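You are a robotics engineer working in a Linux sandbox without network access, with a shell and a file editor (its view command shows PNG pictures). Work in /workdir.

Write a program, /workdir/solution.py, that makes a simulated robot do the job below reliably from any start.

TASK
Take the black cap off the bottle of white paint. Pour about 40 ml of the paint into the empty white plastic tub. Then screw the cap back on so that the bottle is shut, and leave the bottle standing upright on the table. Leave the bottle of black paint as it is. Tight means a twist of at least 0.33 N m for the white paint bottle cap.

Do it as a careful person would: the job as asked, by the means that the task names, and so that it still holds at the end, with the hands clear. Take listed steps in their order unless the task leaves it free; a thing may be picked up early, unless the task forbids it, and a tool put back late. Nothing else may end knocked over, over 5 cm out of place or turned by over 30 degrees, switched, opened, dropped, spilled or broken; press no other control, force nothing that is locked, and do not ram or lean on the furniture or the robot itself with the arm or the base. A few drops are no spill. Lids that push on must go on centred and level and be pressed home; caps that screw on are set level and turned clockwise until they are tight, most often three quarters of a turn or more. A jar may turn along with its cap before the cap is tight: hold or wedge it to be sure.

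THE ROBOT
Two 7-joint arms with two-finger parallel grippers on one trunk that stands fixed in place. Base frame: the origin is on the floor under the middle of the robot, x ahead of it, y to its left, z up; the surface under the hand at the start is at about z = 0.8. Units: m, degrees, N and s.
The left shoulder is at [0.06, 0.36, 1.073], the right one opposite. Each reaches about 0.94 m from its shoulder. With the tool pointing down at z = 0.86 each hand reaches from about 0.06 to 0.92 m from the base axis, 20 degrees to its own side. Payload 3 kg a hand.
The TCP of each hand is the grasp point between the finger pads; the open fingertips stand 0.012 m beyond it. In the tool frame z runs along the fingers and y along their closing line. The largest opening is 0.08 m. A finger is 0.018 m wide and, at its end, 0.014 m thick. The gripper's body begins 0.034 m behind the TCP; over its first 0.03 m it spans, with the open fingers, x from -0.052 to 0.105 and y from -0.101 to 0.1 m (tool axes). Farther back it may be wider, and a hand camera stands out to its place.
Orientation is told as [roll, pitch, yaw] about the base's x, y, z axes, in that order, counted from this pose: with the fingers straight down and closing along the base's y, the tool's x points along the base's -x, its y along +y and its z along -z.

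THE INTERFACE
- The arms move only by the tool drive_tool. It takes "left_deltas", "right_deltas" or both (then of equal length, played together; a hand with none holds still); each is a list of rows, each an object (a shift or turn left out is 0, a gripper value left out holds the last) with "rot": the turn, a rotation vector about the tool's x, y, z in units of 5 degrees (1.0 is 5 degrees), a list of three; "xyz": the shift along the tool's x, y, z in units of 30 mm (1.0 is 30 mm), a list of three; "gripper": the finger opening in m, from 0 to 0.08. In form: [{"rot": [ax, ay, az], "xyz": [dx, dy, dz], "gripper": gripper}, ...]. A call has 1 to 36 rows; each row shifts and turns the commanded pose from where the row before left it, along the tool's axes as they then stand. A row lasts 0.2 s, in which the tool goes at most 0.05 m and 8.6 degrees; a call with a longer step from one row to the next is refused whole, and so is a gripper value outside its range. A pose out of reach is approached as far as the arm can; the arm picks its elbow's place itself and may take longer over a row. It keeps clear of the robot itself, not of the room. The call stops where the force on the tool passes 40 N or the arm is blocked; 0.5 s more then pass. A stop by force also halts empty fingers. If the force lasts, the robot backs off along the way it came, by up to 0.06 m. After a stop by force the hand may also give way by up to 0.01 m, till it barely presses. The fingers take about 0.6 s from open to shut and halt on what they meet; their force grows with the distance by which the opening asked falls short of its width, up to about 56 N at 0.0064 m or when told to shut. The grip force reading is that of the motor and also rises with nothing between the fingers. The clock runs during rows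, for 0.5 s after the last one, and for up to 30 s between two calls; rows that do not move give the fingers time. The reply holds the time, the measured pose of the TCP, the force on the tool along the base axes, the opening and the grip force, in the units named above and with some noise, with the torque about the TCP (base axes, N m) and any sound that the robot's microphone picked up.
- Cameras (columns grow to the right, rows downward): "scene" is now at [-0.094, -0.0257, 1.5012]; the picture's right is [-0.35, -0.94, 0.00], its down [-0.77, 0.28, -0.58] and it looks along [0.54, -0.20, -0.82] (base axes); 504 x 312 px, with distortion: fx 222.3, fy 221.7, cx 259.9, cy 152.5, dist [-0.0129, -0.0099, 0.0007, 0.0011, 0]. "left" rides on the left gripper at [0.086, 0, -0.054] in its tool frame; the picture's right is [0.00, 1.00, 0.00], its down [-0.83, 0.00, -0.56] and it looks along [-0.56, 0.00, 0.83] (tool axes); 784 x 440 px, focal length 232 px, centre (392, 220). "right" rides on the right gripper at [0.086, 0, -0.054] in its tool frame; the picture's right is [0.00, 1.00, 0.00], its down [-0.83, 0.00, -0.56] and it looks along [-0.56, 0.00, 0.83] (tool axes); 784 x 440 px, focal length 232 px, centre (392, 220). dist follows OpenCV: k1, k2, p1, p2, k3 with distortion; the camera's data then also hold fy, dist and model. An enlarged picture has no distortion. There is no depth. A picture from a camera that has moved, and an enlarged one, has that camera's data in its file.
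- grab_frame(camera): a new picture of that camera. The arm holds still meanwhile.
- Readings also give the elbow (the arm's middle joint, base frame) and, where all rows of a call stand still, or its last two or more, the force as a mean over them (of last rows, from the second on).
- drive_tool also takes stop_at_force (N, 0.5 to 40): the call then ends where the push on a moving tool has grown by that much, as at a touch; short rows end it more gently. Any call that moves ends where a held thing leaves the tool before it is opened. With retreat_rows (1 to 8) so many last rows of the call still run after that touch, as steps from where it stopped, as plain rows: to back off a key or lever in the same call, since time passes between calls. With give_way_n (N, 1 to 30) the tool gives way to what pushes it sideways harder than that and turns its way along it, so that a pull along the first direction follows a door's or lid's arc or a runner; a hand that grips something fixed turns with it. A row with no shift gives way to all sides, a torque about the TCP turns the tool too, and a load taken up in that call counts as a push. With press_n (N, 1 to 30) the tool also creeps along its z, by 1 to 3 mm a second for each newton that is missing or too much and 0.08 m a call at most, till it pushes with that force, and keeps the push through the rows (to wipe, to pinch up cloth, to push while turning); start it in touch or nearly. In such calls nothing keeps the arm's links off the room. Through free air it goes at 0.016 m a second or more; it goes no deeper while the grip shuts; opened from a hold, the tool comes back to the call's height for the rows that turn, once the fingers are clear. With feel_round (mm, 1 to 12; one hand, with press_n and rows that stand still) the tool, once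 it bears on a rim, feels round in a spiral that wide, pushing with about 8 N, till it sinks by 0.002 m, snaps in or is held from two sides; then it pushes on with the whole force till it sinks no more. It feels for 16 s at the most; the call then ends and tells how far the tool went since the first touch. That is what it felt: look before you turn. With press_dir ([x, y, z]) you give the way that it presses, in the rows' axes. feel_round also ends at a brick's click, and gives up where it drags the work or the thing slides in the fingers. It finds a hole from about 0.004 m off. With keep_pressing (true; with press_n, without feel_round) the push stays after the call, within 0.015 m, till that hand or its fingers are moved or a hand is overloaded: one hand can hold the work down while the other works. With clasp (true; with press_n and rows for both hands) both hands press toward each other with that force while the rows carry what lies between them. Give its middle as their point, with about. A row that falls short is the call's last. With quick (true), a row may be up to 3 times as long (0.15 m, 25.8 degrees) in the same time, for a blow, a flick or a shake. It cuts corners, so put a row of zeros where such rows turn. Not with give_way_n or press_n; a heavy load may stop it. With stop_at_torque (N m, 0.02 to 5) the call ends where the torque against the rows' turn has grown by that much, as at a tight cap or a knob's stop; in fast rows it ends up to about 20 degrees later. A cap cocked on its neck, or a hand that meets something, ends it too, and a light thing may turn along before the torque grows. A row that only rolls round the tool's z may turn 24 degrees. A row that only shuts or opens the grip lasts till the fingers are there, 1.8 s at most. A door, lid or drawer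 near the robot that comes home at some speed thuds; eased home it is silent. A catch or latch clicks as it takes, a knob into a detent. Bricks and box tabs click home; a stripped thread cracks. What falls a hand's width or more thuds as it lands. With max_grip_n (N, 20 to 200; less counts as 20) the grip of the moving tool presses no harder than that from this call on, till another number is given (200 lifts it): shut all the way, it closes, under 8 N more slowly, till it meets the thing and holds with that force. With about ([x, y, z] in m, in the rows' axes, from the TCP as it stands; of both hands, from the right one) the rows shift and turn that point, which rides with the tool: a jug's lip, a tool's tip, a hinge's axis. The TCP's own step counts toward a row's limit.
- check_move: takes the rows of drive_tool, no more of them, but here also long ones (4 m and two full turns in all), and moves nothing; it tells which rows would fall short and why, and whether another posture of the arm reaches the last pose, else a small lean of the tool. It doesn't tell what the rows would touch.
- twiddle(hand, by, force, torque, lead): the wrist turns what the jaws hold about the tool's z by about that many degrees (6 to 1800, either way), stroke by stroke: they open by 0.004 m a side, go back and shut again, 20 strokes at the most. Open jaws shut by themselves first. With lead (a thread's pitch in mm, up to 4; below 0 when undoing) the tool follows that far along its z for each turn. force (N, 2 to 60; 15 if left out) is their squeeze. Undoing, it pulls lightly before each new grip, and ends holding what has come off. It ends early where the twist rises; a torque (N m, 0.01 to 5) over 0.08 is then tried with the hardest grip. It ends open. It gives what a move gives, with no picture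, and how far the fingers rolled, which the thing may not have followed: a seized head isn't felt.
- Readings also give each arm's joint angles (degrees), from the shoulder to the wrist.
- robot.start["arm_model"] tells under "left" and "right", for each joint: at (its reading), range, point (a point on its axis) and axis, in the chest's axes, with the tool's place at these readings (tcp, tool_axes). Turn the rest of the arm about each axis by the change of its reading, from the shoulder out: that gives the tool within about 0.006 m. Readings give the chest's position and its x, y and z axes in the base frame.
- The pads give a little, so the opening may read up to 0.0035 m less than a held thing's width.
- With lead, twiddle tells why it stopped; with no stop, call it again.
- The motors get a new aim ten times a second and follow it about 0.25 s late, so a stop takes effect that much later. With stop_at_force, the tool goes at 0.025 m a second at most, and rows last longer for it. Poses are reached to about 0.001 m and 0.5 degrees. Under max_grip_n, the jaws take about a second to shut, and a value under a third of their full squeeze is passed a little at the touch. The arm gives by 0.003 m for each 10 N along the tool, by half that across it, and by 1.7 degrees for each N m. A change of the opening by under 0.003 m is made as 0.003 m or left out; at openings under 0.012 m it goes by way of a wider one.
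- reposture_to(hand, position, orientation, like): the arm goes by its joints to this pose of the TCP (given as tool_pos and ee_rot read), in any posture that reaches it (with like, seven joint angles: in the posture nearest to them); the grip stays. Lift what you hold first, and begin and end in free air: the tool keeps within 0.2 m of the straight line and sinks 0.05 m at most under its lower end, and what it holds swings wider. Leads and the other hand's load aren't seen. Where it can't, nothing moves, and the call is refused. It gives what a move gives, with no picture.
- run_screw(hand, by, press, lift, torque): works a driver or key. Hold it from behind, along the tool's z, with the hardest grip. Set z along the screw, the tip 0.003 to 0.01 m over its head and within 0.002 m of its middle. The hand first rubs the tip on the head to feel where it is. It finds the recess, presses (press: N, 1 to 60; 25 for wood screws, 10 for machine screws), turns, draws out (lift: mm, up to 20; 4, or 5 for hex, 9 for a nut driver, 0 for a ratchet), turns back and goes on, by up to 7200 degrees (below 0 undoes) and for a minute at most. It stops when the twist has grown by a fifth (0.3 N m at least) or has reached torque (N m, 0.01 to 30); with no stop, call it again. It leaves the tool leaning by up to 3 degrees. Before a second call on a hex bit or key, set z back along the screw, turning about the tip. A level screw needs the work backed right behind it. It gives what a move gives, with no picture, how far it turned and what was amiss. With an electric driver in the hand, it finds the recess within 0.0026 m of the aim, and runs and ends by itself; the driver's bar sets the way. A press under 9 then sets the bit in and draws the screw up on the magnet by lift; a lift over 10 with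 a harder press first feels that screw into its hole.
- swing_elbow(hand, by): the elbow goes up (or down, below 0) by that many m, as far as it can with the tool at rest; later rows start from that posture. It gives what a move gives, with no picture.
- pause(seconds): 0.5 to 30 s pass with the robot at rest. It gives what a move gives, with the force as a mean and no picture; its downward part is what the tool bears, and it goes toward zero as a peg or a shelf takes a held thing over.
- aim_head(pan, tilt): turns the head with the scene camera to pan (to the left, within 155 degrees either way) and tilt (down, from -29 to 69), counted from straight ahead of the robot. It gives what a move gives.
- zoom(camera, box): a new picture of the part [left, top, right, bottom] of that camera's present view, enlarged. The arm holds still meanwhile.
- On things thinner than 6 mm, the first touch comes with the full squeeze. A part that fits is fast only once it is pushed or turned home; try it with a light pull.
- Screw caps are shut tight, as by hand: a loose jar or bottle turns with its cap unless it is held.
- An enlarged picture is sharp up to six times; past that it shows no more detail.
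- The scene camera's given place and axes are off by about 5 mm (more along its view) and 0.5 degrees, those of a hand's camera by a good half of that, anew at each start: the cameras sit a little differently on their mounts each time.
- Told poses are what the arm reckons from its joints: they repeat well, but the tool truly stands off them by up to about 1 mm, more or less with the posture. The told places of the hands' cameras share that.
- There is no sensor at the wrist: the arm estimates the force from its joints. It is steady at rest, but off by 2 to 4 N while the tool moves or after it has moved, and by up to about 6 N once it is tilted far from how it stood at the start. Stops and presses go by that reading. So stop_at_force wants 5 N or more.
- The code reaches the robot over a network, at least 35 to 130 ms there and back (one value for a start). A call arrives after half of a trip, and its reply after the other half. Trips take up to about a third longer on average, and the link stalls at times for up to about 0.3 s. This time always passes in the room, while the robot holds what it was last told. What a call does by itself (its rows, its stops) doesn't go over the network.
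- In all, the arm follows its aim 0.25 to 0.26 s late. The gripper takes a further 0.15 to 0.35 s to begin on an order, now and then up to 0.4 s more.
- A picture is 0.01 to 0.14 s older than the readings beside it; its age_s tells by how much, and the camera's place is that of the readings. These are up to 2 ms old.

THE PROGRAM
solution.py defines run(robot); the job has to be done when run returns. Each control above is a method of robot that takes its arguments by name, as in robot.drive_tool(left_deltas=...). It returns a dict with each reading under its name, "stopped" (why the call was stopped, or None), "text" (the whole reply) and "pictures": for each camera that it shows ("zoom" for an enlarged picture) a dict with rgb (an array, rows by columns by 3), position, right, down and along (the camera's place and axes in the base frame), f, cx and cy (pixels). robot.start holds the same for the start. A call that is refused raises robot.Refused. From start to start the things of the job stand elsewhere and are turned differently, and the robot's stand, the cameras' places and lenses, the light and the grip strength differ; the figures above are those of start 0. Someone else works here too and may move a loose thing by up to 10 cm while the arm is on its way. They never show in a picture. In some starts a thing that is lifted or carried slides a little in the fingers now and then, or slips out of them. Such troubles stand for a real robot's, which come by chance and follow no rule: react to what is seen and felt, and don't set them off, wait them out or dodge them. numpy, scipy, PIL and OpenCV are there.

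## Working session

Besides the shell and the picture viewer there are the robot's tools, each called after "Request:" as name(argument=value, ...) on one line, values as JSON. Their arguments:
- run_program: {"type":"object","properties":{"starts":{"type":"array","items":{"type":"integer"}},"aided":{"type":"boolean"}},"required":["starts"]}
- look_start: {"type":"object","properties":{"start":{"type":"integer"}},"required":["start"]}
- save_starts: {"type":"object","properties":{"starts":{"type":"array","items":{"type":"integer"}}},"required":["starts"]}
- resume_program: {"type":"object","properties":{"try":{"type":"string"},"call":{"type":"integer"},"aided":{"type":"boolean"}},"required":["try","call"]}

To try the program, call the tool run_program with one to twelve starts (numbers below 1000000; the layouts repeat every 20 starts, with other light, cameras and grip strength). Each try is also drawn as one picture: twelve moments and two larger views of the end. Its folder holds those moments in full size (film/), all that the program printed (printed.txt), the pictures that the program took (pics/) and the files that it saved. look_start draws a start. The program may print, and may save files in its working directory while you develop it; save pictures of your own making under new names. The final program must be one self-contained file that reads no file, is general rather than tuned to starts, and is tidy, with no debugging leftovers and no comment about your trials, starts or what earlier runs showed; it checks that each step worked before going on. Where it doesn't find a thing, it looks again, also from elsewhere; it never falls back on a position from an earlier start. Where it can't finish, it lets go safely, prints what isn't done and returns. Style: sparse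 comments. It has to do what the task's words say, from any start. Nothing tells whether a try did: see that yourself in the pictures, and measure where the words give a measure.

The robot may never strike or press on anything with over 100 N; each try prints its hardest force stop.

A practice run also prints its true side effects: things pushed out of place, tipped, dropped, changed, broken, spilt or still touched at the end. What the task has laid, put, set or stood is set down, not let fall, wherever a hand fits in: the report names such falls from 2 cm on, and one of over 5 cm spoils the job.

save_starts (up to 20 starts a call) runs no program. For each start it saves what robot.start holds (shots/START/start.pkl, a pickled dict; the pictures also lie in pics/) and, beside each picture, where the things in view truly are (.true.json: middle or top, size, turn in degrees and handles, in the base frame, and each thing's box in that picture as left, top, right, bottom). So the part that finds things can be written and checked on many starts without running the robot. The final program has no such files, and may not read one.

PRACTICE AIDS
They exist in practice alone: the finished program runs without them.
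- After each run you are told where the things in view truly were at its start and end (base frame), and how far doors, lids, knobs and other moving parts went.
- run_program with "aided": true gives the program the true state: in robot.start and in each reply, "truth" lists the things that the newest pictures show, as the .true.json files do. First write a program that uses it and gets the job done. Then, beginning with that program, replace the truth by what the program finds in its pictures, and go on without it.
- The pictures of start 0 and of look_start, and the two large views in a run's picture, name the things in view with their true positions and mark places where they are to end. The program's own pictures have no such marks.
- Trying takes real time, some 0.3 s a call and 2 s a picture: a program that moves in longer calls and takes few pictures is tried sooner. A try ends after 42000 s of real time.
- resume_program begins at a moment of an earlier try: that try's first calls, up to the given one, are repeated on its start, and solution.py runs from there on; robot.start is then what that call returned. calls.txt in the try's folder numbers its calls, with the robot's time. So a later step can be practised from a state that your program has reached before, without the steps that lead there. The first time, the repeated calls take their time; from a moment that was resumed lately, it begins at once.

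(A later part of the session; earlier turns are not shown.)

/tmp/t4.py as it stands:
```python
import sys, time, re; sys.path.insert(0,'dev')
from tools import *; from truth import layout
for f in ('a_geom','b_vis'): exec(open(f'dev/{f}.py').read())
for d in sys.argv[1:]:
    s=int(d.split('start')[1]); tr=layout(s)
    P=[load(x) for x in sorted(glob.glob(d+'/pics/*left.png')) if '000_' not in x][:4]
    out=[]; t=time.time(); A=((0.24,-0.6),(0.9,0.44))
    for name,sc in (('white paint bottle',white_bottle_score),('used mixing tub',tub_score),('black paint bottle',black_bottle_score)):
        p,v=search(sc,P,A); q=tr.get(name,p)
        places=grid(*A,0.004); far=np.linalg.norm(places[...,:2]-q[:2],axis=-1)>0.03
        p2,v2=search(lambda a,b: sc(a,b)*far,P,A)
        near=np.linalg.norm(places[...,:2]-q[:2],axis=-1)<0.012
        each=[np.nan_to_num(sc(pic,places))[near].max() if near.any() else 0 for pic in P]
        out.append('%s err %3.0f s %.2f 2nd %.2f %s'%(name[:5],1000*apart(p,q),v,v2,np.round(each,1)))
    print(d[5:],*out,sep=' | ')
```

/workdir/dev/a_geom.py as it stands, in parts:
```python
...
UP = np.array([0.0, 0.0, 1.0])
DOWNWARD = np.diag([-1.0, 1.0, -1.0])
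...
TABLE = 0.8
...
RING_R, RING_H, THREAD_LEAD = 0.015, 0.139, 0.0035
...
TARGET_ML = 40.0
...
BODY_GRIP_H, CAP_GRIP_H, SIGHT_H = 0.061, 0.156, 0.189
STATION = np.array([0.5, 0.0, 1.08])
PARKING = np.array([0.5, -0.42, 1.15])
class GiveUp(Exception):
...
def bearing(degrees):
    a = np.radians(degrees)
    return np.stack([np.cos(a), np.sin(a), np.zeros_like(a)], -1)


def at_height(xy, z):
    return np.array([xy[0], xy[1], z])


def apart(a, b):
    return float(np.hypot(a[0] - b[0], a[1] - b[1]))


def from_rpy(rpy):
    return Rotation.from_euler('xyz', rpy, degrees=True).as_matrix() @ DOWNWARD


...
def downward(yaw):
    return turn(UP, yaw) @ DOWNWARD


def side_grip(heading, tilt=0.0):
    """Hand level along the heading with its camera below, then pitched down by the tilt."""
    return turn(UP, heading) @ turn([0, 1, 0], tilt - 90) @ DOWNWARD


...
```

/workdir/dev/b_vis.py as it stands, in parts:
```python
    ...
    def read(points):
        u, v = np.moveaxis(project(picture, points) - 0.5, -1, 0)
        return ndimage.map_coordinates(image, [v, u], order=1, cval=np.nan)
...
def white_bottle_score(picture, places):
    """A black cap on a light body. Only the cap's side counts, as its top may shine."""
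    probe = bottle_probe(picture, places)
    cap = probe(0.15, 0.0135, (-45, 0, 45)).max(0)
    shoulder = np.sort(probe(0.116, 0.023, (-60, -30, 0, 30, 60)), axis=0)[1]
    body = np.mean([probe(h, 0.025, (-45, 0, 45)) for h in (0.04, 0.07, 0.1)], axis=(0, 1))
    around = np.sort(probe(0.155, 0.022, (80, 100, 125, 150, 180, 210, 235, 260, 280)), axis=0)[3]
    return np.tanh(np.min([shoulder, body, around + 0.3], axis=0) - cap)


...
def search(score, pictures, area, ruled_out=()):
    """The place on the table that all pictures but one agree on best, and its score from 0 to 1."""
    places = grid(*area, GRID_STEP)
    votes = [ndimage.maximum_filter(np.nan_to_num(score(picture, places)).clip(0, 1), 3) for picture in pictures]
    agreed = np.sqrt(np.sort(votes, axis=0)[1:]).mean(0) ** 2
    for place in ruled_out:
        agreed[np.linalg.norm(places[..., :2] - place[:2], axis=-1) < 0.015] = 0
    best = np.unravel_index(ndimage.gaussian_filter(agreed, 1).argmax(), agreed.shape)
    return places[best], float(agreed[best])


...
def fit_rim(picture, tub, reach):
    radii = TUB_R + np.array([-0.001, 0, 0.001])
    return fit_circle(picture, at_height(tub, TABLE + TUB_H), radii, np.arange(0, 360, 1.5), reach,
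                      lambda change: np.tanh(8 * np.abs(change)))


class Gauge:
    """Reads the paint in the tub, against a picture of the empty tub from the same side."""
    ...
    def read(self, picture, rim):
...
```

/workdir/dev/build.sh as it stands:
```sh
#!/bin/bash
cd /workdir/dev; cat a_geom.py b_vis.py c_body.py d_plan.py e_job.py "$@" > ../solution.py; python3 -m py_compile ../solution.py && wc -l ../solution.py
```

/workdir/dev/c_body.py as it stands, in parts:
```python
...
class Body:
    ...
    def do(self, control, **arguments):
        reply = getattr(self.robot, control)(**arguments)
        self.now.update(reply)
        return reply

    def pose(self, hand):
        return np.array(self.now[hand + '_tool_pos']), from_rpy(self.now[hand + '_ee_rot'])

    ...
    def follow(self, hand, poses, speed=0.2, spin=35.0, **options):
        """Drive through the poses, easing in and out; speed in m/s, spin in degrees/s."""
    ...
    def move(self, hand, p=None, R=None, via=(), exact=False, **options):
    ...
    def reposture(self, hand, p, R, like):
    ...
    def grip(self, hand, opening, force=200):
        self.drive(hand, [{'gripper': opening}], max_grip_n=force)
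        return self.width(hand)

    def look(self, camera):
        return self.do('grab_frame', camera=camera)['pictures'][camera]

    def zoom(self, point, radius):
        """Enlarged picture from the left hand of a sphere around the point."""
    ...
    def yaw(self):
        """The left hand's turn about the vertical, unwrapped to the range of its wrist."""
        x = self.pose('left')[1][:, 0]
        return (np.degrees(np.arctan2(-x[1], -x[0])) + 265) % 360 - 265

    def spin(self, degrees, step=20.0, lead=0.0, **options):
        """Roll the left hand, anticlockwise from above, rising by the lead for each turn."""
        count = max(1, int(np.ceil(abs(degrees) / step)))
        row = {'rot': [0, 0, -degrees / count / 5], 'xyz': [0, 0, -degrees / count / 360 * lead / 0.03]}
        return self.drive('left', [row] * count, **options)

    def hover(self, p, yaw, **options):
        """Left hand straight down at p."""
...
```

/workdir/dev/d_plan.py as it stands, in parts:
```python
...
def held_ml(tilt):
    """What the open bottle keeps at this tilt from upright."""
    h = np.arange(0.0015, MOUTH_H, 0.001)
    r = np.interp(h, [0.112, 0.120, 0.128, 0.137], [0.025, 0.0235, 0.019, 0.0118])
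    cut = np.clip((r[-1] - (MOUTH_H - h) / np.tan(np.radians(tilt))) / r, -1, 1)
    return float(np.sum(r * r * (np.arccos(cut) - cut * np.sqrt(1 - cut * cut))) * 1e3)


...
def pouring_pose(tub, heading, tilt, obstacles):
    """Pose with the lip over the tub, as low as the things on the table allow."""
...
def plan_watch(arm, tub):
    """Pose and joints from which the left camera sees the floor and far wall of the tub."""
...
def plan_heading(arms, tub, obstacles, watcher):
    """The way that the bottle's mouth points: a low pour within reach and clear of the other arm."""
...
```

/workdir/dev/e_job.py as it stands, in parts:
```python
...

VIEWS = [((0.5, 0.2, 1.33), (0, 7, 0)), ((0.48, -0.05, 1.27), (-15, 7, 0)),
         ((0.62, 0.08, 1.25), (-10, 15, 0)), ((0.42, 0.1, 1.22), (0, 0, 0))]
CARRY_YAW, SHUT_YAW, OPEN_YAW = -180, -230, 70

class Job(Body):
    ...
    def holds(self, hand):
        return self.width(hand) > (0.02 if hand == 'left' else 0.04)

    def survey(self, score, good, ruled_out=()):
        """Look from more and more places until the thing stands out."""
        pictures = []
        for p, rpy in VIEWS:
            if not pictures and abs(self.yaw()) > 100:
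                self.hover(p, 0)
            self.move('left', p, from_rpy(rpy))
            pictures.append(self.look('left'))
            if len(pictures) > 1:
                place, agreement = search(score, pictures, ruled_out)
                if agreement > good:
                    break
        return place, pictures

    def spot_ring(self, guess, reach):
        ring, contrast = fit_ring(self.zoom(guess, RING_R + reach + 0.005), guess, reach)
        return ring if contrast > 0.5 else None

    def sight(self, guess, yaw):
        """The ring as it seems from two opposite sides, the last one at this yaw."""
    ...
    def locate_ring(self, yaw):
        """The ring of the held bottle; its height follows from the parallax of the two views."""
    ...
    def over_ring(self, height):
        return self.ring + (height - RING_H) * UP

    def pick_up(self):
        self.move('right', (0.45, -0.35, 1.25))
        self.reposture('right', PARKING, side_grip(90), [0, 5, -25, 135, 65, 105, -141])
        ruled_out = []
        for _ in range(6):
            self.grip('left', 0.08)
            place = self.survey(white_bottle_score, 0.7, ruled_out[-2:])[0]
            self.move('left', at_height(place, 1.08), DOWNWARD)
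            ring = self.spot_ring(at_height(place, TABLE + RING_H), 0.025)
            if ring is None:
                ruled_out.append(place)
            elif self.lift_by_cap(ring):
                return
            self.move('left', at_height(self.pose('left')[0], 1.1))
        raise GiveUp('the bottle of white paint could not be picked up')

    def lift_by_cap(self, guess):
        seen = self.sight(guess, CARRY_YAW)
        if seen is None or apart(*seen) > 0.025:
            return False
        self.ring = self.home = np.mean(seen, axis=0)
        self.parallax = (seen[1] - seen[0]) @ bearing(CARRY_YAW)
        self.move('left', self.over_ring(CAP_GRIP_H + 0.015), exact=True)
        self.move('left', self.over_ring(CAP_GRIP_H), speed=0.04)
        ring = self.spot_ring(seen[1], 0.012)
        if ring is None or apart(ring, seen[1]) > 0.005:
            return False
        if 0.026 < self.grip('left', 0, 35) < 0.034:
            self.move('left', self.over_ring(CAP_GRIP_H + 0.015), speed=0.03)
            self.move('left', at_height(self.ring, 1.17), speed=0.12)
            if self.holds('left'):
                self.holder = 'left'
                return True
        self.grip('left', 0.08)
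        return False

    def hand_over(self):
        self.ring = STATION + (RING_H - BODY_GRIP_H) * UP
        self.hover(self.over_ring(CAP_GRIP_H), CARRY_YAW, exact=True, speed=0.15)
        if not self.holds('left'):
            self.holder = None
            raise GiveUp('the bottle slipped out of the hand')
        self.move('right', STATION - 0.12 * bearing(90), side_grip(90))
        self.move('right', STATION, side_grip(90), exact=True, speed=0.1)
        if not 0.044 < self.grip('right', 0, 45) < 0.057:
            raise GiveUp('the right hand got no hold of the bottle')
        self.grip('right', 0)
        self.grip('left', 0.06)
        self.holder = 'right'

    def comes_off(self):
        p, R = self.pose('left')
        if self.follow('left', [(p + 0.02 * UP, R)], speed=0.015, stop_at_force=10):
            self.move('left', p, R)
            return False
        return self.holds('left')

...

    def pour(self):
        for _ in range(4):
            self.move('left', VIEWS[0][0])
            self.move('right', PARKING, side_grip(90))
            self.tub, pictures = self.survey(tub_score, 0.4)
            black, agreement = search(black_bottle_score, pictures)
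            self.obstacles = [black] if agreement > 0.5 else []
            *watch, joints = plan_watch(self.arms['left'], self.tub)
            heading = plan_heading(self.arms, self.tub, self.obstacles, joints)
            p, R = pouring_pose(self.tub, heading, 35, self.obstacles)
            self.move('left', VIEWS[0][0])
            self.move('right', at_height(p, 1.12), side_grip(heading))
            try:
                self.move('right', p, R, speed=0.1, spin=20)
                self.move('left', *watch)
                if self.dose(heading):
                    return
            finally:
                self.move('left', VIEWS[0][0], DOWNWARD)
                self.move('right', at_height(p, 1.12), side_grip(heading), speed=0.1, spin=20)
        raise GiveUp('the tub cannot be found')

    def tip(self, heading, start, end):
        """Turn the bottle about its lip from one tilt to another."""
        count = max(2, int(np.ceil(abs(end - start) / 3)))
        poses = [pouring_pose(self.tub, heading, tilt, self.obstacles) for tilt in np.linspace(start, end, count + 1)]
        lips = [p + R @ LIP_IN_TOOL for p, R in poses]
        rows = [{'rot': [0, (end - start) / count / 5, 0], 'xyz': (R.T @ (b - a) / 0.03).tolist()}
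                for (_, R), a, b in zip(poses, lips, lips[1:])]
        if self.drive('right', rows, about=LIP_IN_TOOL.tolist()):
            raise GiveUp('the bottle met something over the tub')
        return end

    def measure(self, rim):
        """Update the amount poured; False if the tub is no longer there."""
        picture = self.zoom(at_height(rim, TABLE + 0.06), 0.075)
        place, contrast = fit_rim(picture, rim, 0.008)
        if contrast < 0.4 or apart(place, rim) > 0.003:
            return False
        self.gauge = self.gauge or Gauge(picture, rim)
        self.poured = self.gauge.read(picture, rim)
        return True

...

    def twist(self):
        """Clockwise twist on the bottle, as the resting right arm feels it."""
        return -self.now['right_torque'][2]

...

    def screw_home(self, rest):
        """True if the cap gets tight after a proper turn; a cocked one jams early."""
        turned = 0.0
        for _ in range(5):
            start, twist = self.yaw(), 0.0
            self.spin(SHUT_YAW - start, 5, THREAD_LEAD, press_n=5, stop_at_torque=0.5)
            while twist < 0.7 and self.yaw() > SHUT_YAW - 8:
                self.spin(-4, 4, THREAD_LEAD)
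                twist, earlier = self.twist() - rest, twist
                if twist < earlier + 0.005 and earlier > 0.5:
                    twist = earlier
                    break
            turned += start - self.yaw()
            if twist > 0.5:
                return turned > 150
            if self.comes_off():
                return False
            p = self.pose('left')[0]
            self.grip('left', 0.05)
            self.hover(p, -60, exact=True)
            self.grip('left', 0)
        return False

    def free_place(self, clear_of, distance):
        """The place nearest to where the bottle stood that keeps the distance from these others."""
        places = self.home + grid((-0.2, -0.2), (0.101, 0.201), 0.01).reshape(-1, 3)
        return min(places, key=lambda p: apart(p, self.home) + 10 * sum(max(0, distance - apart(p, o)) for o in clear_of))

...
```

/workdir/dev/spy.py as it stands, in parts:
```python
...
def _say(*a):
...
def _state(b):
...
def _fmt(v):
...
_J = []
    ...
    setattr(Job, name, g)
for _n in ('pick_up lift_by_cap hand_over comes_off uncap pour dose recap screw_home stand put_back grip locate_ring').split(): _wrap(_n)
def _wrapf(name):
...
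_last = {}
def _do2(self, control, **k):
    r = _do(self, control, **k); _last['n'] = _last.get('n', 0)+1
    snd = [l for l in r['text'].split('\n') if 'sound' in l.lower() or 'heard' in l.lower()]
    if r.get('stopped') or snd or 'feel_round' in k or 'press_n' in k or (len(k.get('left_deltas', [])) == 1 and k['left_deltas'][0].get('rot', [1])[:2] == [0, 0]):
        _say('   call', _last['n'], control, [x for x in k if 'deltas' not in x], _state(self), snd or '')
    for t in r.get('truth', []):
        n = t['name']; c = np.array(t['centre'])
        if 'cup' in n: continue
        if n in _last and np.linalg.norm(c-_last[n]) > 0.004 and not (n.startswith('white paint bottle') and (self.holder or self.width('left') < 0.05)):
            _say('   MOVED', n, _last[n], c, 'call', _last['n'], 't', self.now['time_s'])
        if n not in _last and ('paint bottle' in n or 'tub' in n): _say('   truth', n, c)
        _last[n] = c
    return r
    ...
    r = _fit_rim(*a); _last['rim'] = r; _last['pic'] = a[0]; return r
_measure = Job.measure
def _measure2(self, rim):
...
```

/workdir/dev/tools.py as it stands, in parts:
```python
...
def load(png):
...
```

```bash
cd /workdir; python3 - <<'E'
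p='dev/b_vis.py'; s=open(p).read()
s=s.replace('''    around = np.sort(probe(0.155, 0.022, (80, 100, 125, 150, 180, 210, 235, 260, 280)), axis=0)[3]
    return np.tanh(np.min([shoulder, body, around + 0.3], axis=0) - cap)''','''    flanks = probe(0.138, 0.0215, (-85, 85)).min(0)
    return np.tanh(np.min([shoulder, body, flanks], axis=0) - cap)''')
s=s.replace('''    """The place on the table that all pictures but one agree on best, and its score from 0 to 1."""''','''    """The place in the area that the pictures, less one of several, agree on best, and its score."""''')
s=s.replace("np.sort(votes, axis=0)[1:]).mean(0)","np.sort(votes, axis=0)[-max(1, len(votes) - 1):]).mean(0)")
open(p,'w').write(s)

p='dev/e_job.py'; s=open(p).read()
def swap(a,b,new):
    global s
    s=s[:s.index(a)]+new+s[s.index(b):]
s=s.replace('''VIEWS = [((0.5, 0.2, 1.33), (0, 7, 0)), ((0.48, -0.05, 1.27), (-15, 7, 0)),
         ((0.62, 0.08, 1.25), (-10, 15, 0)), ((0.42, 0.1, 1.22), (0, 0, 0))]
''','''ASIDE = np.array([0.5, 0.2, 1.33])
VIEWS = [(ASIDE, (0, 7, 0)), ((0.62, 0.08, 1.25), (-10, 15, 0)),
         ((0.48, -0.05, 1.27), (-15, 7, 0)), ((0.42, 0.1, 1.22), (0, 0, 0))]
LEFT_AREA, RIGHT_AREA = ((0.24, -0.3), (0.82, 0.44)), ((0.28, -0.62), (0.9, 0.2))
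''').replace('VIEWS[0][0]','ASIDE')
swap('    def survey(','    def spot_ring(','''    def survey(self, attempt):
        """Pictures of the table from several places, shifted on each new attempt."""
        shift = 0.04 * bearing(120 * attempt) if attempt else 0
        self.hover(ASIDE + shift, 0)
        pictures = []
        for p, rpy in VIEWS:
            self.move('left', np.array(p) + shift, from_rpy(rpy))
            pictures.append(self.look('left'))
        return pictures

''')
swap('    def pick_up(','    def comes_off(','''    def pick_up(self):
        self.move('right', (0.45, -0.35, 1.25))
        self.reposture('right', PARKING, side_grip(90), [0, 5, -25, 135, 65, 105, -141])
        ruled_out = []
        for attempt in range(6):
            place = search(white_bottle_score, self.survey(attempt), LEFT_AREA, ruled_out[-2:])[0]
            self.grip('left', 0.08)
            self.move('left', at_height(place, 1.08), DOWNWARD)
            ring = self.spot_ring(at_height(place, TABLE + RING_H), 0.025)
            if ring is None:
                ruled_out.append(place)
            elif self.take_by_cap(ring) and self.carry_to_station():
                self.holder = 'left'
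                return
            self.grip('left', 0.08)
            self.move('left', at_height(self.pose('left')[0], 1.17))
        raise GiveUp('the bottle of white paint could not be picked up')

    def take_by_cap(self, guess):
        seen = self.sight(guess, CARRY_YAW)
        if seen is None or apart(*seen) > 0.025:
            return False
        self.ring = self.home = np.mean(seen, axis=0)
        self.parallax = (seen[1] - seen[0]) @ bearing(CARRY_YAW)
        self.move('left', self.over_ring(CAP_GRIP_H), exact=True, speed=0.04)
        ring = self.spot_ring(seen[1], 0.012)
        return ring is not None and apart(ring, seen[1]) < 0.005 and 0.026 < self.grip('left', 0, 35) < 0.034

    def carry_to_station(self):
        lifted = at_height(self.ring, 1.17)
        self.ring = STATION + (RING_H - BODY_GRIP_H) * UP
        for p, speed in ((lifted, 0.08), (self.over_ring(CAP_GRIP_H), 0.15)):
            self.follow('left', [(p, downward(CARRY_YAW))], speed=speed)
            if not self.holds('left'):
                print('The bottle slipped out of the hand.')
                return False
        return True

    def hand_over(self):
        self.hover(self.over_ring(CAP_GRIP_H), CARRY_YAW, exact=True)
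        self.move('right', STATION - 0.12 * bearing(90), side_grip(90))
        self.move('right', STATION, side_grip(90), exact=True, speed=0.1)
        if not 0.044 < self.grip('right', 0, 45) < 0.057:
            raise GiveUp('the right hand got no hold of the bottle')
        self.grip('right', 0)
        self.holder = 'right'

''')
swap('    def pour(','    def tip(','''    def pour(self):
        for attempt in range(5):
            self.move('left', ASIDE)
            self.move('right', PARKING, side_grip(90))
            pictures = self.survey(attempt)
            tub, agreement = search(tub_score, pictures, RIGHT_AREA)
            if agreement < 0.5:
                continue
            black, agreement = search(black_bottle_score, pictures, RIGHT_AREA)
            self.tub, self.obstacles = tub, [black] if agreement > 0.6 else []
            *watch, joints = plan_watch(self.arms['left'], tub)
            heading = plan_heading(self.arms, tub, self.obstacles, joints)
            p, R = pouring_pose(tub, heading, 35, self.obstacles)
            self.move('left', ASIDE)
            self.move('right', at_height(p, 1.12), side_grip(heading))
            try:
                self.move('right', p, R, speed=0.1, spin=20)
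                self.move('left', *watch)
                found = search(tub_score, [self.look('left')], (tub[:2] - 0.12, tub[:2] + 0.12))[0]
                if apart(found, tub) < 0.018 and self.dose(heading, found):
                    return
            finally:
                self.move('left', ASIDE, DOWNWARD)
                self.move('right', at_height(p, 1.12), side_grip(heading), speed=0.1, spin=20)
        raise GiveUp('the tub cannot be found')

''')
swap('    def measure(','    def twist(','''    def view_tub(self, place):
        picture = self.zoom(at_height(place, TABLE + 0.06), 0.075)
        return picture, *fit_rim(picture, place, 0.008)

    def dose(self, heading, place):
        """Tilt in ever smaller steps, as the paint runs late; False if the tub is taken away."""
        tilt = self.tip(heading, 35, 50)
        picture, rim, clear = self.view_tub(place)
        self.gauge = self.gauge or Gauge(picture, rim)
        deepest = None
        try:
            for _ in range(150):
                self.do('pause', seconds=2)
                picture, place, contrast = self.view_tub(rim)
                if contrast < 0.8 * clear or apart(place, rim) > 0.004:
                    return False
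                before, self.poured = self.poured, self.gauge.read(picture, rim)
                coming = max(0.0, self.poured - before)
                if deepest is not None:
                    if self.poured > TARGET_ML - 3:
                        return True
                    tilt, deepest = self.tip(heading, tilt, deepest), None
                elif self.poured + 0.7 * coming > TARGET_ML - 2:
                    tilt, deepest = self.tip(heading, tilt, tilt - 6), tilt
                    self.do('pause', seconds=1)
                elif tilt < 100 and self.holds('right'):
                    step = np.clip(0.3 * (TARGET_ML - self.poured - 2 * coming) - 2, 1.5, 8)
                    tilt = self.tip(heading, tilt, tilt + min(5.0, step / (held_ml(tilt) - held_ml(tilt + 1))))
                else:
                    break
            raise GiveUp('no more paint comes')
        finally:
            self.tip(heading, tilt, 35)

''')
swap('    def screw_home(','    def free_place(','''    def tighten(self, rest):
        """Go on in small steps while the cap resists; gives the greatest twist felt."""
        twists = []
        while len(twists) < 14 and self.yaw() > SHUT_YAW - 12:
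            self.spin(-4, 4, THREAD_LEAD)
            twists.append(self.twist() - rest)
            if twists[-1] > 0.75 or sum(t > 0.45 for t in twists) > 5 or (len(twists) > 4 and max(twists) < 0.15):
                break
        return max(twists, default=0.0)

    def screw_home(self, rest):
        """True if the cap gets tight after a proper turn; a cocked one jams early."""
        turned = 0.0
        for _ in range(6):
            start = self.yaw()
            self.spin(SHUT_YAW - start, 5, THREAD_LEAD, press_n=5, stop_at_torque=0.5)
            twist = self.tighten(rest)
            turned += start - self.yaw()
            if twist > 0.5:
                return turned > 150
            if self.yaw() < SHUT_YAW + 20:
                if self.comes_off():
                    return False
                self.grip('left', 0.05)
                self.hover(self.pose('left')[0], -60, exact=True)
                self.grip('left', 0)
        return False

''')
s=s.replace('''            self.grip('left', 0.06)
            self.hover(self.over_ring(CAP_GRIP_H), CARRY_YAW, exact=True)
            if not 0.02''','''            self.grip('left', 0.06)
            self.locate_ring(CARRY_YAW)
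            self.hover(self.over_ring(CAP_GRIP_H), CARRY_YAW, exact=True)
            if not 0.02''')
s=s.replace("return ring if contrast > 0.5 else None","return ring if contrast > 0.52 else None")
open(p,'w').write(s)

p='dev/spy.py'; s=open(p).read()
s=s.replace("pick_up lift_by_cap hand_over","pick_up take_by_cap carry_to_station tighten hand_over")
s=s[:s.index('_measure = Job.measure')]+'''_read = Gauge.read
def _read2(self, picture, rim):
    r = _read(self, picture, rim); j = _J[0]; tilt = np.degrees(np.arccos(-j.pose('right')[1][2, 0]))
    _say('   measure call', _last['n'], 'ml %.1f' % r, 'tilt %.1f' % tilt, 'model %.0f' % held_ml(tilt), 'rim', _fmt(_last['rim']), 'floor', round(self.floor_h*1000, 1), _state(j).split(' L ')[0])
    return r
Gauge.read = _read2
'''
s=s.replace("or (len(k.get('left_deltas', [])) == 1 and k['left_deltas'][0].get('rot', [1])[:2] == [0, 0])","or (len(k.get('left_deltas', [])) == 1 and k['left_deltas'][0].get('rot', [1]) == [0, 0, 0.8])")
open(p,'w').write(s)
E
python3 /tmp/t4.py runs/018_* | cut -c1-75; dev/build.sh spy.py
```

```text
018_start100 | white err   3 s 0.88 2nd 0.60 [0.9 0.9 0.8 0.9] | used  err 
018_start101 | white err   3 s 0.90 2nd 0.36 [0.9 0.9 0.8 0.9] | used  err 
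018_start102 | white err   1 s 0.89 2nd 0.48 [0.8 1.  0.7 0.9] | used  err 
018_start103 | white err   6 s 0.82 2nd 0.65 [0.8 0.8 0.9 0.7] | used  err 
018_start104 | white err   3 s 0.91 2nd 0.40 [0.9 0.9 0.9 0.9] | used  err 
018_start105 | white err   3 s 0.89 2nd 0.46 [0.9 1.  0.8 0.8] | used  err 
018_start106 | white err   3 s 0.95 2nd 0.54 [1.  0.9 0.9 0.9] | used  err 
018_start107 | white err   2 s 0.91 2nd 0.52 [0.9 0.9 0.9 0.8] | used  err 
018_start108 | white err   9 s 0.84 2nd 0.45 [0.9 0.  0.8 0.9] | used  err 
018_start109 | white err   8 s 0.91 2nd 0.53 [0.9 0.9 0.9 0.9] | used  err 
823 ../solution.py
```

Request:
run_program(starts=[107,110,111,112,113,114,115,116,117,118,119], aided=true)

```text
start 107: the program ran to its end; ended at 277 s after 186 calls; force stops 0; side effects: none; picture: runs/019_start107/film.png
truly, at the start (base frame, m): white paint bottle middle [0.602, 0.28, 0.878], turned 139.0 degrees; used mixing tub middle [0.689, -0.152, 0.854], turned -87.0 degrees; black paint bottle middle [0.69, -0.313, 0.878], turned -115.0 degrees; white paint bottle cap middle [0.602, 0.28, 0.951], turned 139.0 degrees; black paint bottle cap middle [0.69, -0.313, 0.951], turned -115.0 degrees
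truly, at the end (base frame, m): white paint bottle middle [0.602, 0.284, 0.878], turned 135.0 degrees; used mixing tub middle [0.689, -0.152, 0.854], turned -87.0 degrees; black paint bottle middle [0.69, -0.313, 0.878], turned -115.0 degrees; white paint bottle cap middle [0.602, 0.284, 0.952], turned 168.0 degrees; black paint bottle cap middle [0.69, -0.313, 0.951], turned -115.0 degrees; empty paper cup middle [0.74, 0.35, 0.839], turned -90.0 degrees; empty paper cup middle [0.755, 0.45, 0.839], turned -20.0 degrees; empty paper cup middle [0.865, 0.41, 0.839], turned 50.0 degrees; foam brush head middle [0.835, 0.144, 0.811]; foam brush middle [0.775, 0.074, 0.809], turned -130.0 degrees
Poured about 42 ml.

start 110: the program ran to its end; ended at 316 s after 206 calls; force stops 0; side effects: none; picture: runs/019_start110/film.png
truly, at the start (base frame, m): white paint bottle middle [0.603, 0.169, 0.878], turned -17.0 degrees; used mixing tub middle [0.49, -0.114, 0.854], turned 101.0 degrees; black paint bottle middle [0.576, -0.228, 0.878], turned -100.0 degrees; black paint bottle cap middle [0.576, -0.228, 0.951], turned -100.0 degrees; white paint bottle cap middle [0.603, 0.169, 0.951], turned -17.0 degrees; upturned paper cup middle [0.822, 0.014, 0.839], turned 87.0 degrees; empty paper cup middle [0.69, 0.35, 0.839], turned -90.0 degrees; empty paper cup middle [0.705, 0.45, 0.839], turned -20.0 degrees; foam brush middle [0.725, 0.074, 0.809], turned -130.0 degrees; empty paper cup middle [0.815, 0.41, 0.839], turned 50.0 degrees
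truly, at the end (base frame, m): white paint bottle middle [0.605, 0.174, 0.878], turned -16.0 degrees; used mixing tub middle [0.49, -0.114, 0.854], turned 101.0 degrees; black paint bottle middle [0.576, -0.228, 0.878], turned -100.0 degrees; white paint bottle cap middle [0.605, 0.174, 0.951], turned 5.0 degrees; black paint bottle cap middle [0.576, -0.228, 0.951], turned -100.0 degrees; empty paper cup middle [0.69, 0.35, 0.839], turned -90.0 degrees; foam brush middle [0.725, 0.074, 0.809], turned -130.0 degrees; foam brush head middle [0.785, 0.144, 0.811]; upturned paper cup middle [0.822, 0.014, 0.839], turned 87.0 degrees; empty paper cup middle [0.705, 0.45, 0.839], turned -20.0 degrees
Poured about 41 ml.

start 111: the program ran to its end; ended at 420 s after 292 calls; force stops 0; side effects: none; picture: runs/019_start111/film.png
truly, at the start (base frame, m): white paint bottle middle [0.448, 0.015, 0.878], turned -176.0 degrees; used mixing tub middle [0.533, -0.326, 0.854], turned 40.0 degrees; black paint bottle middle [0.527, -0.546, 0.878], turned 87.0 degrees; black paint bottle cap middle [0.527, -0.546, 0.951], turned 87.0 degrees; white paint bottle cap middle [0.448, 0.015, 0.951], turned -176.0 degrees; empty paper cup middle [0.64, 0.3, 0.839], turned -90.0 degrees; foam brush head middle [0.735, 0.094, 0.811]; foam brush middle [0.675, 0.024, 0.809], turned -130.0 degrees; upturned paper cup middle [0.772, -0.036, 0.839], turned 87.0 degrees; empty paper cup middle [0.655, 0.4, 0.839], turned -20.0 degrees; empty paper cup middle [0.765, 0.36, 0.839], turned 50.0 degrees; upturned paper cup middle [0.79, -0.586, 0.839], turned 89.0 degrees
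truly, at the end (base frame, m): white paint bottle middle [0.449, 0.015, 0.878], turned -178.0 degrees; used mixing tub middle [0.533, -0.326, 0.854], turned 40.0 degrees; black paint bottle middle [0.527, -0.546, 0.878], turned 87.0 degrees; white paint bottle cap middle [0.449, 0.015, 0.951], turned -150.0 degrees; black paint bottle cap middle [0.527, -0.546, 0.951], turned 87.0 degrees; foam brush middle [0.675, 0.024, 0.809], turned -130.0 degrees; upturned paper cup middle [0.772, -0.036, 0.839], turned 87.0 degrees
Poured about 51 ml.

start 112: the program ran to its end; ended at 287 s after 195 calls; force stops 0; side effects: none; picture: runs/019_start112/film.png
truly, at the start (base frame, m): white paint bottle middle [0.463, 0.068, 0.878], turned -141.0 degrees; used mixing tub middle [0.502, -0.057, 0.854], turned 97.0 degrees; black paint bottle middle [0.632, -0.417, 0.878], turned -90.0 degrees; white paint bottle cap middle [0.463, 0.068, 0.951], turned -141.0 degrees; black paint bottle cap middle [0.632, -0.417, 0.951], turned -90.0 degrees; empty paper cup middle [0.69, 0.35, 0.839], turned -90.0 degrees; empty paper cup middle [0.705, 0.45, 0.839], turned -20.0 degrees; foam brush middle [0.725, 0.074, 0.809], turned -130.0 degrees; foam brush head middle [0.785, 0.144, 0.811]; upturned paper cup middle [0.822, 0.014, 0.839], turned 87.0 degrees; empty paper cup middle [0.815, 0.41, 0.839], turned 50.0 degrees
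truly, at the end (base frame, m): white paint bottle middle [0.462, 0.067, 0.878], turned -136.0 degrees; used mixing tub middle [0.502, -0.057, 0.854], turned 97.0 degrees; black paint bottle middle [0.632, -0.417, 0.878], turned -90.0 degrees; white paint bottle cap middle [0.462, 0.067, 0.951], turned -123.0 degrees; black paint bottle cap middle [0.632, -0.417, 0.951], turned -90.0 degrees; foam brush middle [0.725, 0.074, 0.809], turned -130.0 degrees
Poured about 44 ml.

start 113: the program ran to its end; ended at 334 s after 218 calls; force stops 0; side effects: none; picture: runs/019_start113/film.png
truly, at the start (base frame, m): white paint bottle middle [0.531, -0.051, 0.878], turned -23.0 degrees; used mixing tub middle [0.553, -0.241, 0.854], turned 167.0 degrees; black paint bottle middle [0.56, -0.36, 0.878], turned -14.0 degrees; black paint bottle cap middle [0.56, -0.36, 0.951], turned -14.0 degrees; white paint bottle cap middle [0.531, -0.051, 0.951], turned -23.0 degrees
truly, at the end (base frame, m): white paint bottle middle [0.531, -0.051, 0.878], turned -18.0 degrees; used mixing tub middle [0.553, -0.241, 0.854], turned 167.0 degrees; black paint bottle middle [0.56, -0.36, 0.878], turned -14.0 degrees; white paint bottle cap middle [0.531, -0.051, 0.951], turned 5.0 degrees; black paint bottle cap middle [0.56, -0.36, 0.951], turned -14.0 degrees; foam brush middle [0.725, 0.074, 0.809], turned -130.0 degrees; upturned paper cup middle [0.822, 0.014, 0.839], turned 87.0 degrees
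Poured about 52 ml.

start 114: the program ran to its end; ended at 319 s after 207 calls; force stops 0; side effects: none; picture: runs/019_start114/film.png
truly, at the start (base frame, m): white paint bottle middle [0.472, 0.169, 0.878], turned -26.0 degrees; used mixing tub middle [0.765, -0.326, 0.854], turned 132.0 degrees; black paint bottle middle [0.639, -0.46, 0.878], turned -17.0 degrees; white paint bottle cap middle [0.472, 0.169, 0.951], turned -26.0 degrees; black paint bottle cap middle [0.639, -0.46, 0.951], turned -17.0 degrees; empty paper cup middle [0.74, 0.35, 0.839], turned -90.0 degrees; empty paper cup middle [0.755, 0.45, 0.839], turned -20.0 degrees
truly, at the end (base frame, m): white paint bottle middle [0.472, 0.169, 0.878], turned -27.0 degrees; used mixing tub middle [0.765, -0.326, 0.854], turned 132.0 degrees; black paint bottle middle [0.639, -0.46, 0.878], turned -17.0 degrees; white paint bottle cap middle [0.472, 0.169, 0.952], turned 7.0 degrees; black paint bottle cap middle [0.639, -0.46, 0.951], turned -17.0 degrees
Poured about 37 ml.

start 115: the program ran to its end; ended at 285 s after 183 calls; force stops 0; side effects: none; picture: runs/019_start115/film.png
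truly, at the start (base frame, m): white paint bottle middle [0.635, 0.183, 0.878], turned 89.0 degrees; used mixing tub middle [0.614, -0.163, 0.854], turned 12.0 degrees; black paint bottle middle [0.619, -0.339, 0.878], turned -81.0 degrees; black paint bottle cap middle [0.619, -0.339, 0.951], turned -81.0 degrees; white paint bottle cap middle [0.635, 0.183, 0.951], turned 89.0 degrees; empty paper cup middle [0.69, 0.4, 0.839], turned -90.0 degrees; empty paper cup middle [0.705, 0.5, 0.839], turned -20.0 degrees
truly, at the end (base frame, m): white paint bottle middle [0.615, 0.181, 0.878], turned 77.0 degrees; used mixing tub middle [0.614, -0.163, 0.854], turned 12.0 degrees; black paint bottle middle [0.619, -0.339, 0.878], turned -81.0 degrees; white paint bottle cap middle [0.615, 0.181, 0.952], turned 115.0 degrees; black paint bottle cap middle [0.619, -0.339, 0.951], turned -81.0 degrees; foam brush middle [0.725, 0.124, 0.809], turned -130.0 degrees; foam brush head middle [0.785, 0.194, 0.811]; upturned paper cup middle [0.822, 0.064, 0.839], turned 87.0 degrees; empty paper cup middle [0.69, 0.4, 0.839], turned -90.0 degrees
Poured about 39 ml.

start 116: the program ran to its end; ended at 308 s after 201 calls; force stops 0; side effects: none; picture: runs/019_start116/film.png
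truly, at the start (base frame, m): white paint bottle middle [0.593, 0.227, 0.878], turned -69.0 degrees; used mixing tub middle [0.587, -0.27, 0.854], turned -148.0 degrees; black paint bottle middle [0.661, -0.466, 0.878], turned -165.0 degrees; white paint bottle cap middle [0.593, 0.227, 0.951], turned -69.0 degrees; empty paper cup middle [0.74, 0.35, 0.839], turned -90.0 degrees; empty paper cup middle [0.755, 0.45, 0.839], turned -20.0 degrees; black paint bottle cap middle [0.661, -0.466, 0.951], turned -165.0 degrees
truly, at the end (base frame, m): white paint bottle middle [0.593, 0.225, 0.878], turned -75.0 degrees; used mixing tub middle [0.587, -0.27, 0.854], turned -148.0 degrees; black paint bottle middle [0.661, -0.466, 0.878], turned -165.0 degrees; white paint bottle cap middle [0.593, 0.225, 0.951], turned -44.0 degrees; black paint bottle cap middle [0.661, -0.466, 0.951], turned -165.0 degrees; empty paper cup middle [0.74, 0.35, 0.839], turned -90.0 degrees; foam brush middle [0.775, 0.074, 0.809], turned -130.0 degrees; empty paper cup middle [0.755, 0.45, 0.839], turned -20.0 degrees; foam brush head middle [0.835, 0.144, 0.811]
Poured about 44 ml.

start 117: the program ran to its end; ended at 294 s after 200 calls; force stops 0; side effects: none; picture: runs/019_start117/film.png
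truly, at the start (base frame, m): white paint bottle middle [0.367, 0.039, 0.878], turned 78.0 degrees; used mixing tub middle [0.506, -0.158, 0.854], turned -90.0 degrees; black paint bottle middle [0.424, -0.474, 0.878], turned 120.0 degrees; black paint bottle cap middle [0.424, -0.474, 0.951], turned 120.0 degrees; white paint bottle cap middle [0.367, 0.039, 0.951], turned 78.0 degrees
truly, at the end (base frame, m): white paint bottle middle [0.366, 0.042, 0.878], turned 75.0 degrees; used mixing tub middle [0.506, -0.158, 0.854], turned -90.0 degrees; black paint bottle middle [0.424, -0.474, 0.878], turned 120.0 degrees; white paint bottle cap middle [0.366, 0.042, 0.952], turned 109.0 degrees; black paint bottle cap middle [0.424, -0.474, 0.951], turned 120.0 degrees; upturned paper cup middle [0.79, -0.537, 0.839], turned 89.0 degrees
Poured about 38 ml.

start 118: the program ran to its end; ended at 298 s after 206 calls; force stops 0; side effects: none; picture: runs/019_start118/film.png
truly, at the start (base frame, m): white paint bottle middle [0.361, 0.144, 0.878], turned -177.0 degrees; used mixing tub middle [0.56, -0.228, 0.854], turned -95.0 degrees; black paint bottle middle [0.367, -0.377, 0.878], turned 81.0 degrees; black paint bottle cap middle [0.367, -0.377, 0.951], turned 81.0 degrees; empty paper cup middle [0.64, 0.4, 0.839], turned -90.0 degrees; white paint bottle cap middle [0.361, 0.144, 0.951], turned -177.0 degrees; empty paper cup middle [0.655, 0.5, 0.839], turned -20.0 degrees; foam brush head middle [0.735, 0.194, 0.811]; empty paper cup middle [0.765, 0.46, 0.839], turned 50.0 degrees; foam brush middle [0.675, 0.124, 0.809], turned -130.0 degrees
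truly, at the end (base frame, m): white paint bottle middle [0.361, 0.152, 0.878], turned -172.0 degrees; used mixing tub middle [0.56, -0.228, 0.854], turned -95.0 degrees; black paint bottle middle [0.367, -0.377, 0.878], turned 81.0 degrees; white paint bottle cap middle [0.361, 0.152, 0.951], turned -150.0 degrees; black paint bottle cap middle [0.367, -0.377, 0.951], turned 81.0 degrees; upturned paper cup middle [0.79, -0.486, 0.839], turned 89.0 degrees
Poured about 39 ml.

start 119: the program ran to its end; ended at 296 s after 204 calls; force stops 0; side effects: none; picture: runs/019_start119/film.png
truly, at the start (base frame, m): white paint bottle middle [0.572, 0.244, 0.878], turned -5.0 degrees; used mixing tub middle [0.496, -0.249, 0.854], turned -78.0 degrees; black paint bottle middle [0.603, -0.616, 0.878], turned 55.0 degrees; white paint bottle cap middle [0.572, 0.244, 0.951], turned -5.0 degrees; empty paper cup middle [0.69, 0.35, 0.839], turned -90.0 degrees; empty paper cup middle [0.705, 0.45, 0.839], turned -20.0 degrees
truly, at the end (base frame, m): white paint bottle middle [0.572, 0.247, 0.878], turned -16.0 degrees; used mixing tub middle [0.496, -0.249, 0.854], turned -78.0 degrees; black paint bottle middle [0.603, -0.616, 0.878], turned 55.0 degrees; white paint bottle cap middle [0.572, 0.247, 0.951], turned 24.0 degrees; black paint bottle cap middle [0.603, -0.616, 0.951], turned 55.0 degrees; empty paper cup middle [0.69, 0.35, 0.839], turned -90.0 degrees; empty paper cup middle [0.705, 0.45, 0.839], turned -20.0 degrees; foam brush middle [0.725, 0.074, 0.809], turned -130.0 degrees; foam brush head middle [0.785, 0.144, 0.811]; empty paper cup middle [0.815, 0.41, 0.839], turned 50.0 degrees
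Poured about 38 ml.
```

```bash
cd /workdir; for s in 107 110 111 112 113 114 115 116 117 118 119; do echo "== $s $(grep measure runs/019_start$s/log.txt | awk '{printf "%s@%s ", $5,$7}' | sed 's/0\.0@[0-9.]* //g') floor $(grep -m1 -o 'floor [0-9.]*' runs/019_start$s/log.txt)"; done; grep -h -e MOVED -e RAISED -e "left the tool" runs/019*/log.txt | cut -c1-250; cat runs/019*/printed.txt | sort | uniq -c
```

```text
== 107 1.8@80.2 2.2@80.6 8.5@81.3 12.1@82.0 15.4@82.4 17.6@82.8 20.5@83.2 22.0@83.2 22.0@83.9 22.0@83.9 22.0@84.3 22.0@84.6 30.8@85.1 42.1@85.0 42.1@79.3  floor floor 3.8
== 110 3.7@81.6 8.8@82.6 12.1@82.6 16.2@83.1 18.3@83.6 20.5@83.6 22.0@84.1 24.8@84.1 25.9@84.6 25.9@84.6 27.0@84.6 27.5@85.1 27.5@85.1 28.1@85.1 28.1@85.1 22.0@85.6 441.0@80.1  floor floor 4.5
== 111 2.1@83.3 3.3@83.8 16.4@84.9 18.7@84.9 20.6@85.4 22.0@85.4 22.0@85.8 22.0@86.3 22.0@86.3 22.0@86.9 22.0@86.9 22.0@87.6 22.0@88.0 22.0@88.0 22.0@88.6 22.0@88.9 26.5@89.4 27.5@89.4 24.8@89.8 28.6@90.1 30.8@90.1 22.0@90.5 22.0@90.5 22.0@91.2 33.5@91.7 22.0@85.7 32.9@91.6 22.0@85.4 28.6@91.5 23.8@91.5 23.2@92.0 24.8@92.7 22.0@92.7 22.0@93.1 22.0@93.8 22.0@94.3 22.0@95.0 22.0@95.9 30.8@97.0 53.5@97.7 36.2@91.9 45.4@97.8 51.3@92.0  floor floor 9.6
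== 112 1.7@80.3 3.6@81.0 13.4@81.4 16.1@81.9 19.6@82.3 20.4@82.3 26.5@83.0 27.5@83.0 28.6@83.0 28.1@83.0 28.1@83.5 27.0@83.5 22.0@83.5 22.0@84.2 42.7@84.2 43.7@78.5  floor floor 4.3
== 113 3.7@79.4 7.8@80.1 12.1@80.8 15.2@80.8 16.9@81.2 20.2@81.5 25.4@81.9 27.0@81.9 28.6@81.9 26.5@82.3 40.5@82.6 29.7@76.9 30.2@82.4 29.2@82.4 30.8@82.8 29.7@82.8 29.7@83.2 30.2@83.2 30.2@83.2 22.0@83.2 22.0@83.9 22.0@83.9 43.2@84.6 52.4@78.7  floor floor 3.8
== 114 2.6@80.1 7.4@81.2 14.2@81.7 16.7@81.7 19.7@82.3 19.7@82.3 22.0@82.8 22.0@82.8 25.9@83.4 26.5@83.4 28.1@83.4 29.7@83.9 28.1@83.9 27.5@83.9 30.8@83.9 29.2@84.4 34.0@84.4 34.0@84.4 33.5@84.6 40.5@85.1 37.3@79.1  floor floor 4.3
== 115 6.1@76.6 10.8@77.0 14.7@77.7 17.6@77.7 18.8@78.5 19.4@78.9 30.2@78.9 31.9@79.4 30.2@79.4 28.6@79.3 32.4@79.8 31.9@79.8 33.5@79.8 32.9@80.3 32.9@80.3 38.9@80.5 39.4@74.7  floor floor 4.6
== 116 4.8@82.4 11.7@83.0 18.1@83.5 20.7@83.5 26.5@83.5 28.6@84.0 31.9@84.0 30.2@84.0 30.2@84.5 30.8@84.5 31.3@84.5 32.9@84.5 32.4@85.0 22.0@85.0 43.2@85.5 44.3@79.5  floor floor 4.6
== 117 2.2@75.7 4.9@76.5 10.5@77.3 15.3@77.8 18.7@78.3 20.4@78.3 23.8@78.9 23.2@78.8 23.2@79.4 23.2@79.4 24.8@79.9 23.8@79.9 28.1@80.4 24.8@80.4 32.4@80.4 35.6@80.9 35.1@80.9 35.6@80.9 35.6@81.4 36.7@81.4 36.7@81.4 36.7@81.4 37.8@81.9 37.8@75.8  floor floor 7.3
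== 118 2.6@82.4 7.1@83.4 14.1@84.0 17.7@84.0 20.8@84.5 25.4@84.5 23.8@84.5 25.9@85.0 28.1@85.0 26.5@85.0 26.5@85.5 37.8@85.5 36.2@79.4 35.6@85.7 41.6@85.7 38.9@79.9  floor floor 5.8
== 119 3.2@81.0 7.9@81.5 8.1@82.1 17.0@82.9 20.3@82.9 19.8@83.4 24.8@83.4 25.9@83.9 26.5@83.9 29.7@83.9 23.8@84.4 35.1@84.4 35.1@78.3 36.7@84.6 35.1@84.6 35.6@84.6 37.3@85.1 37.8@79.0  floor floor 4.6
   MOVED black paint bottle cap [ 0.527 -0.543  0.952] [ 0.526 -0.547  0.952] call 66 t 98.7
   MOVED black paint bottle [ 0.527 -0.546  0.878] [ 0.529 -0.538  0.879] call 250 t 345.5
   MOVED black paint bottle cap [ 0.527 -0.546  0.951] [ 0.53  -0.531  0.953] call 250 t 345.5
   MOVED black paint bottle [ 0.528 -0.538  0.879] [ 0.527 -0.546  0.878] call 252 t 352.7
   MOVED black paint bottle cap [ 0.53  -0.531  0.953] [ 0.527 -0.546  0.951] call 252 t 352.7
      1 Poured about 37 ml.
      2 Poured about 38 ml.
      2 Poured about 39 ml.
      1 Poured about 41 ml.
      1 Poured about 42 ml.
      2 Poured about 44 ml.
      1 Poured about 51 ml.
      1 Poured about 52 ml.
```

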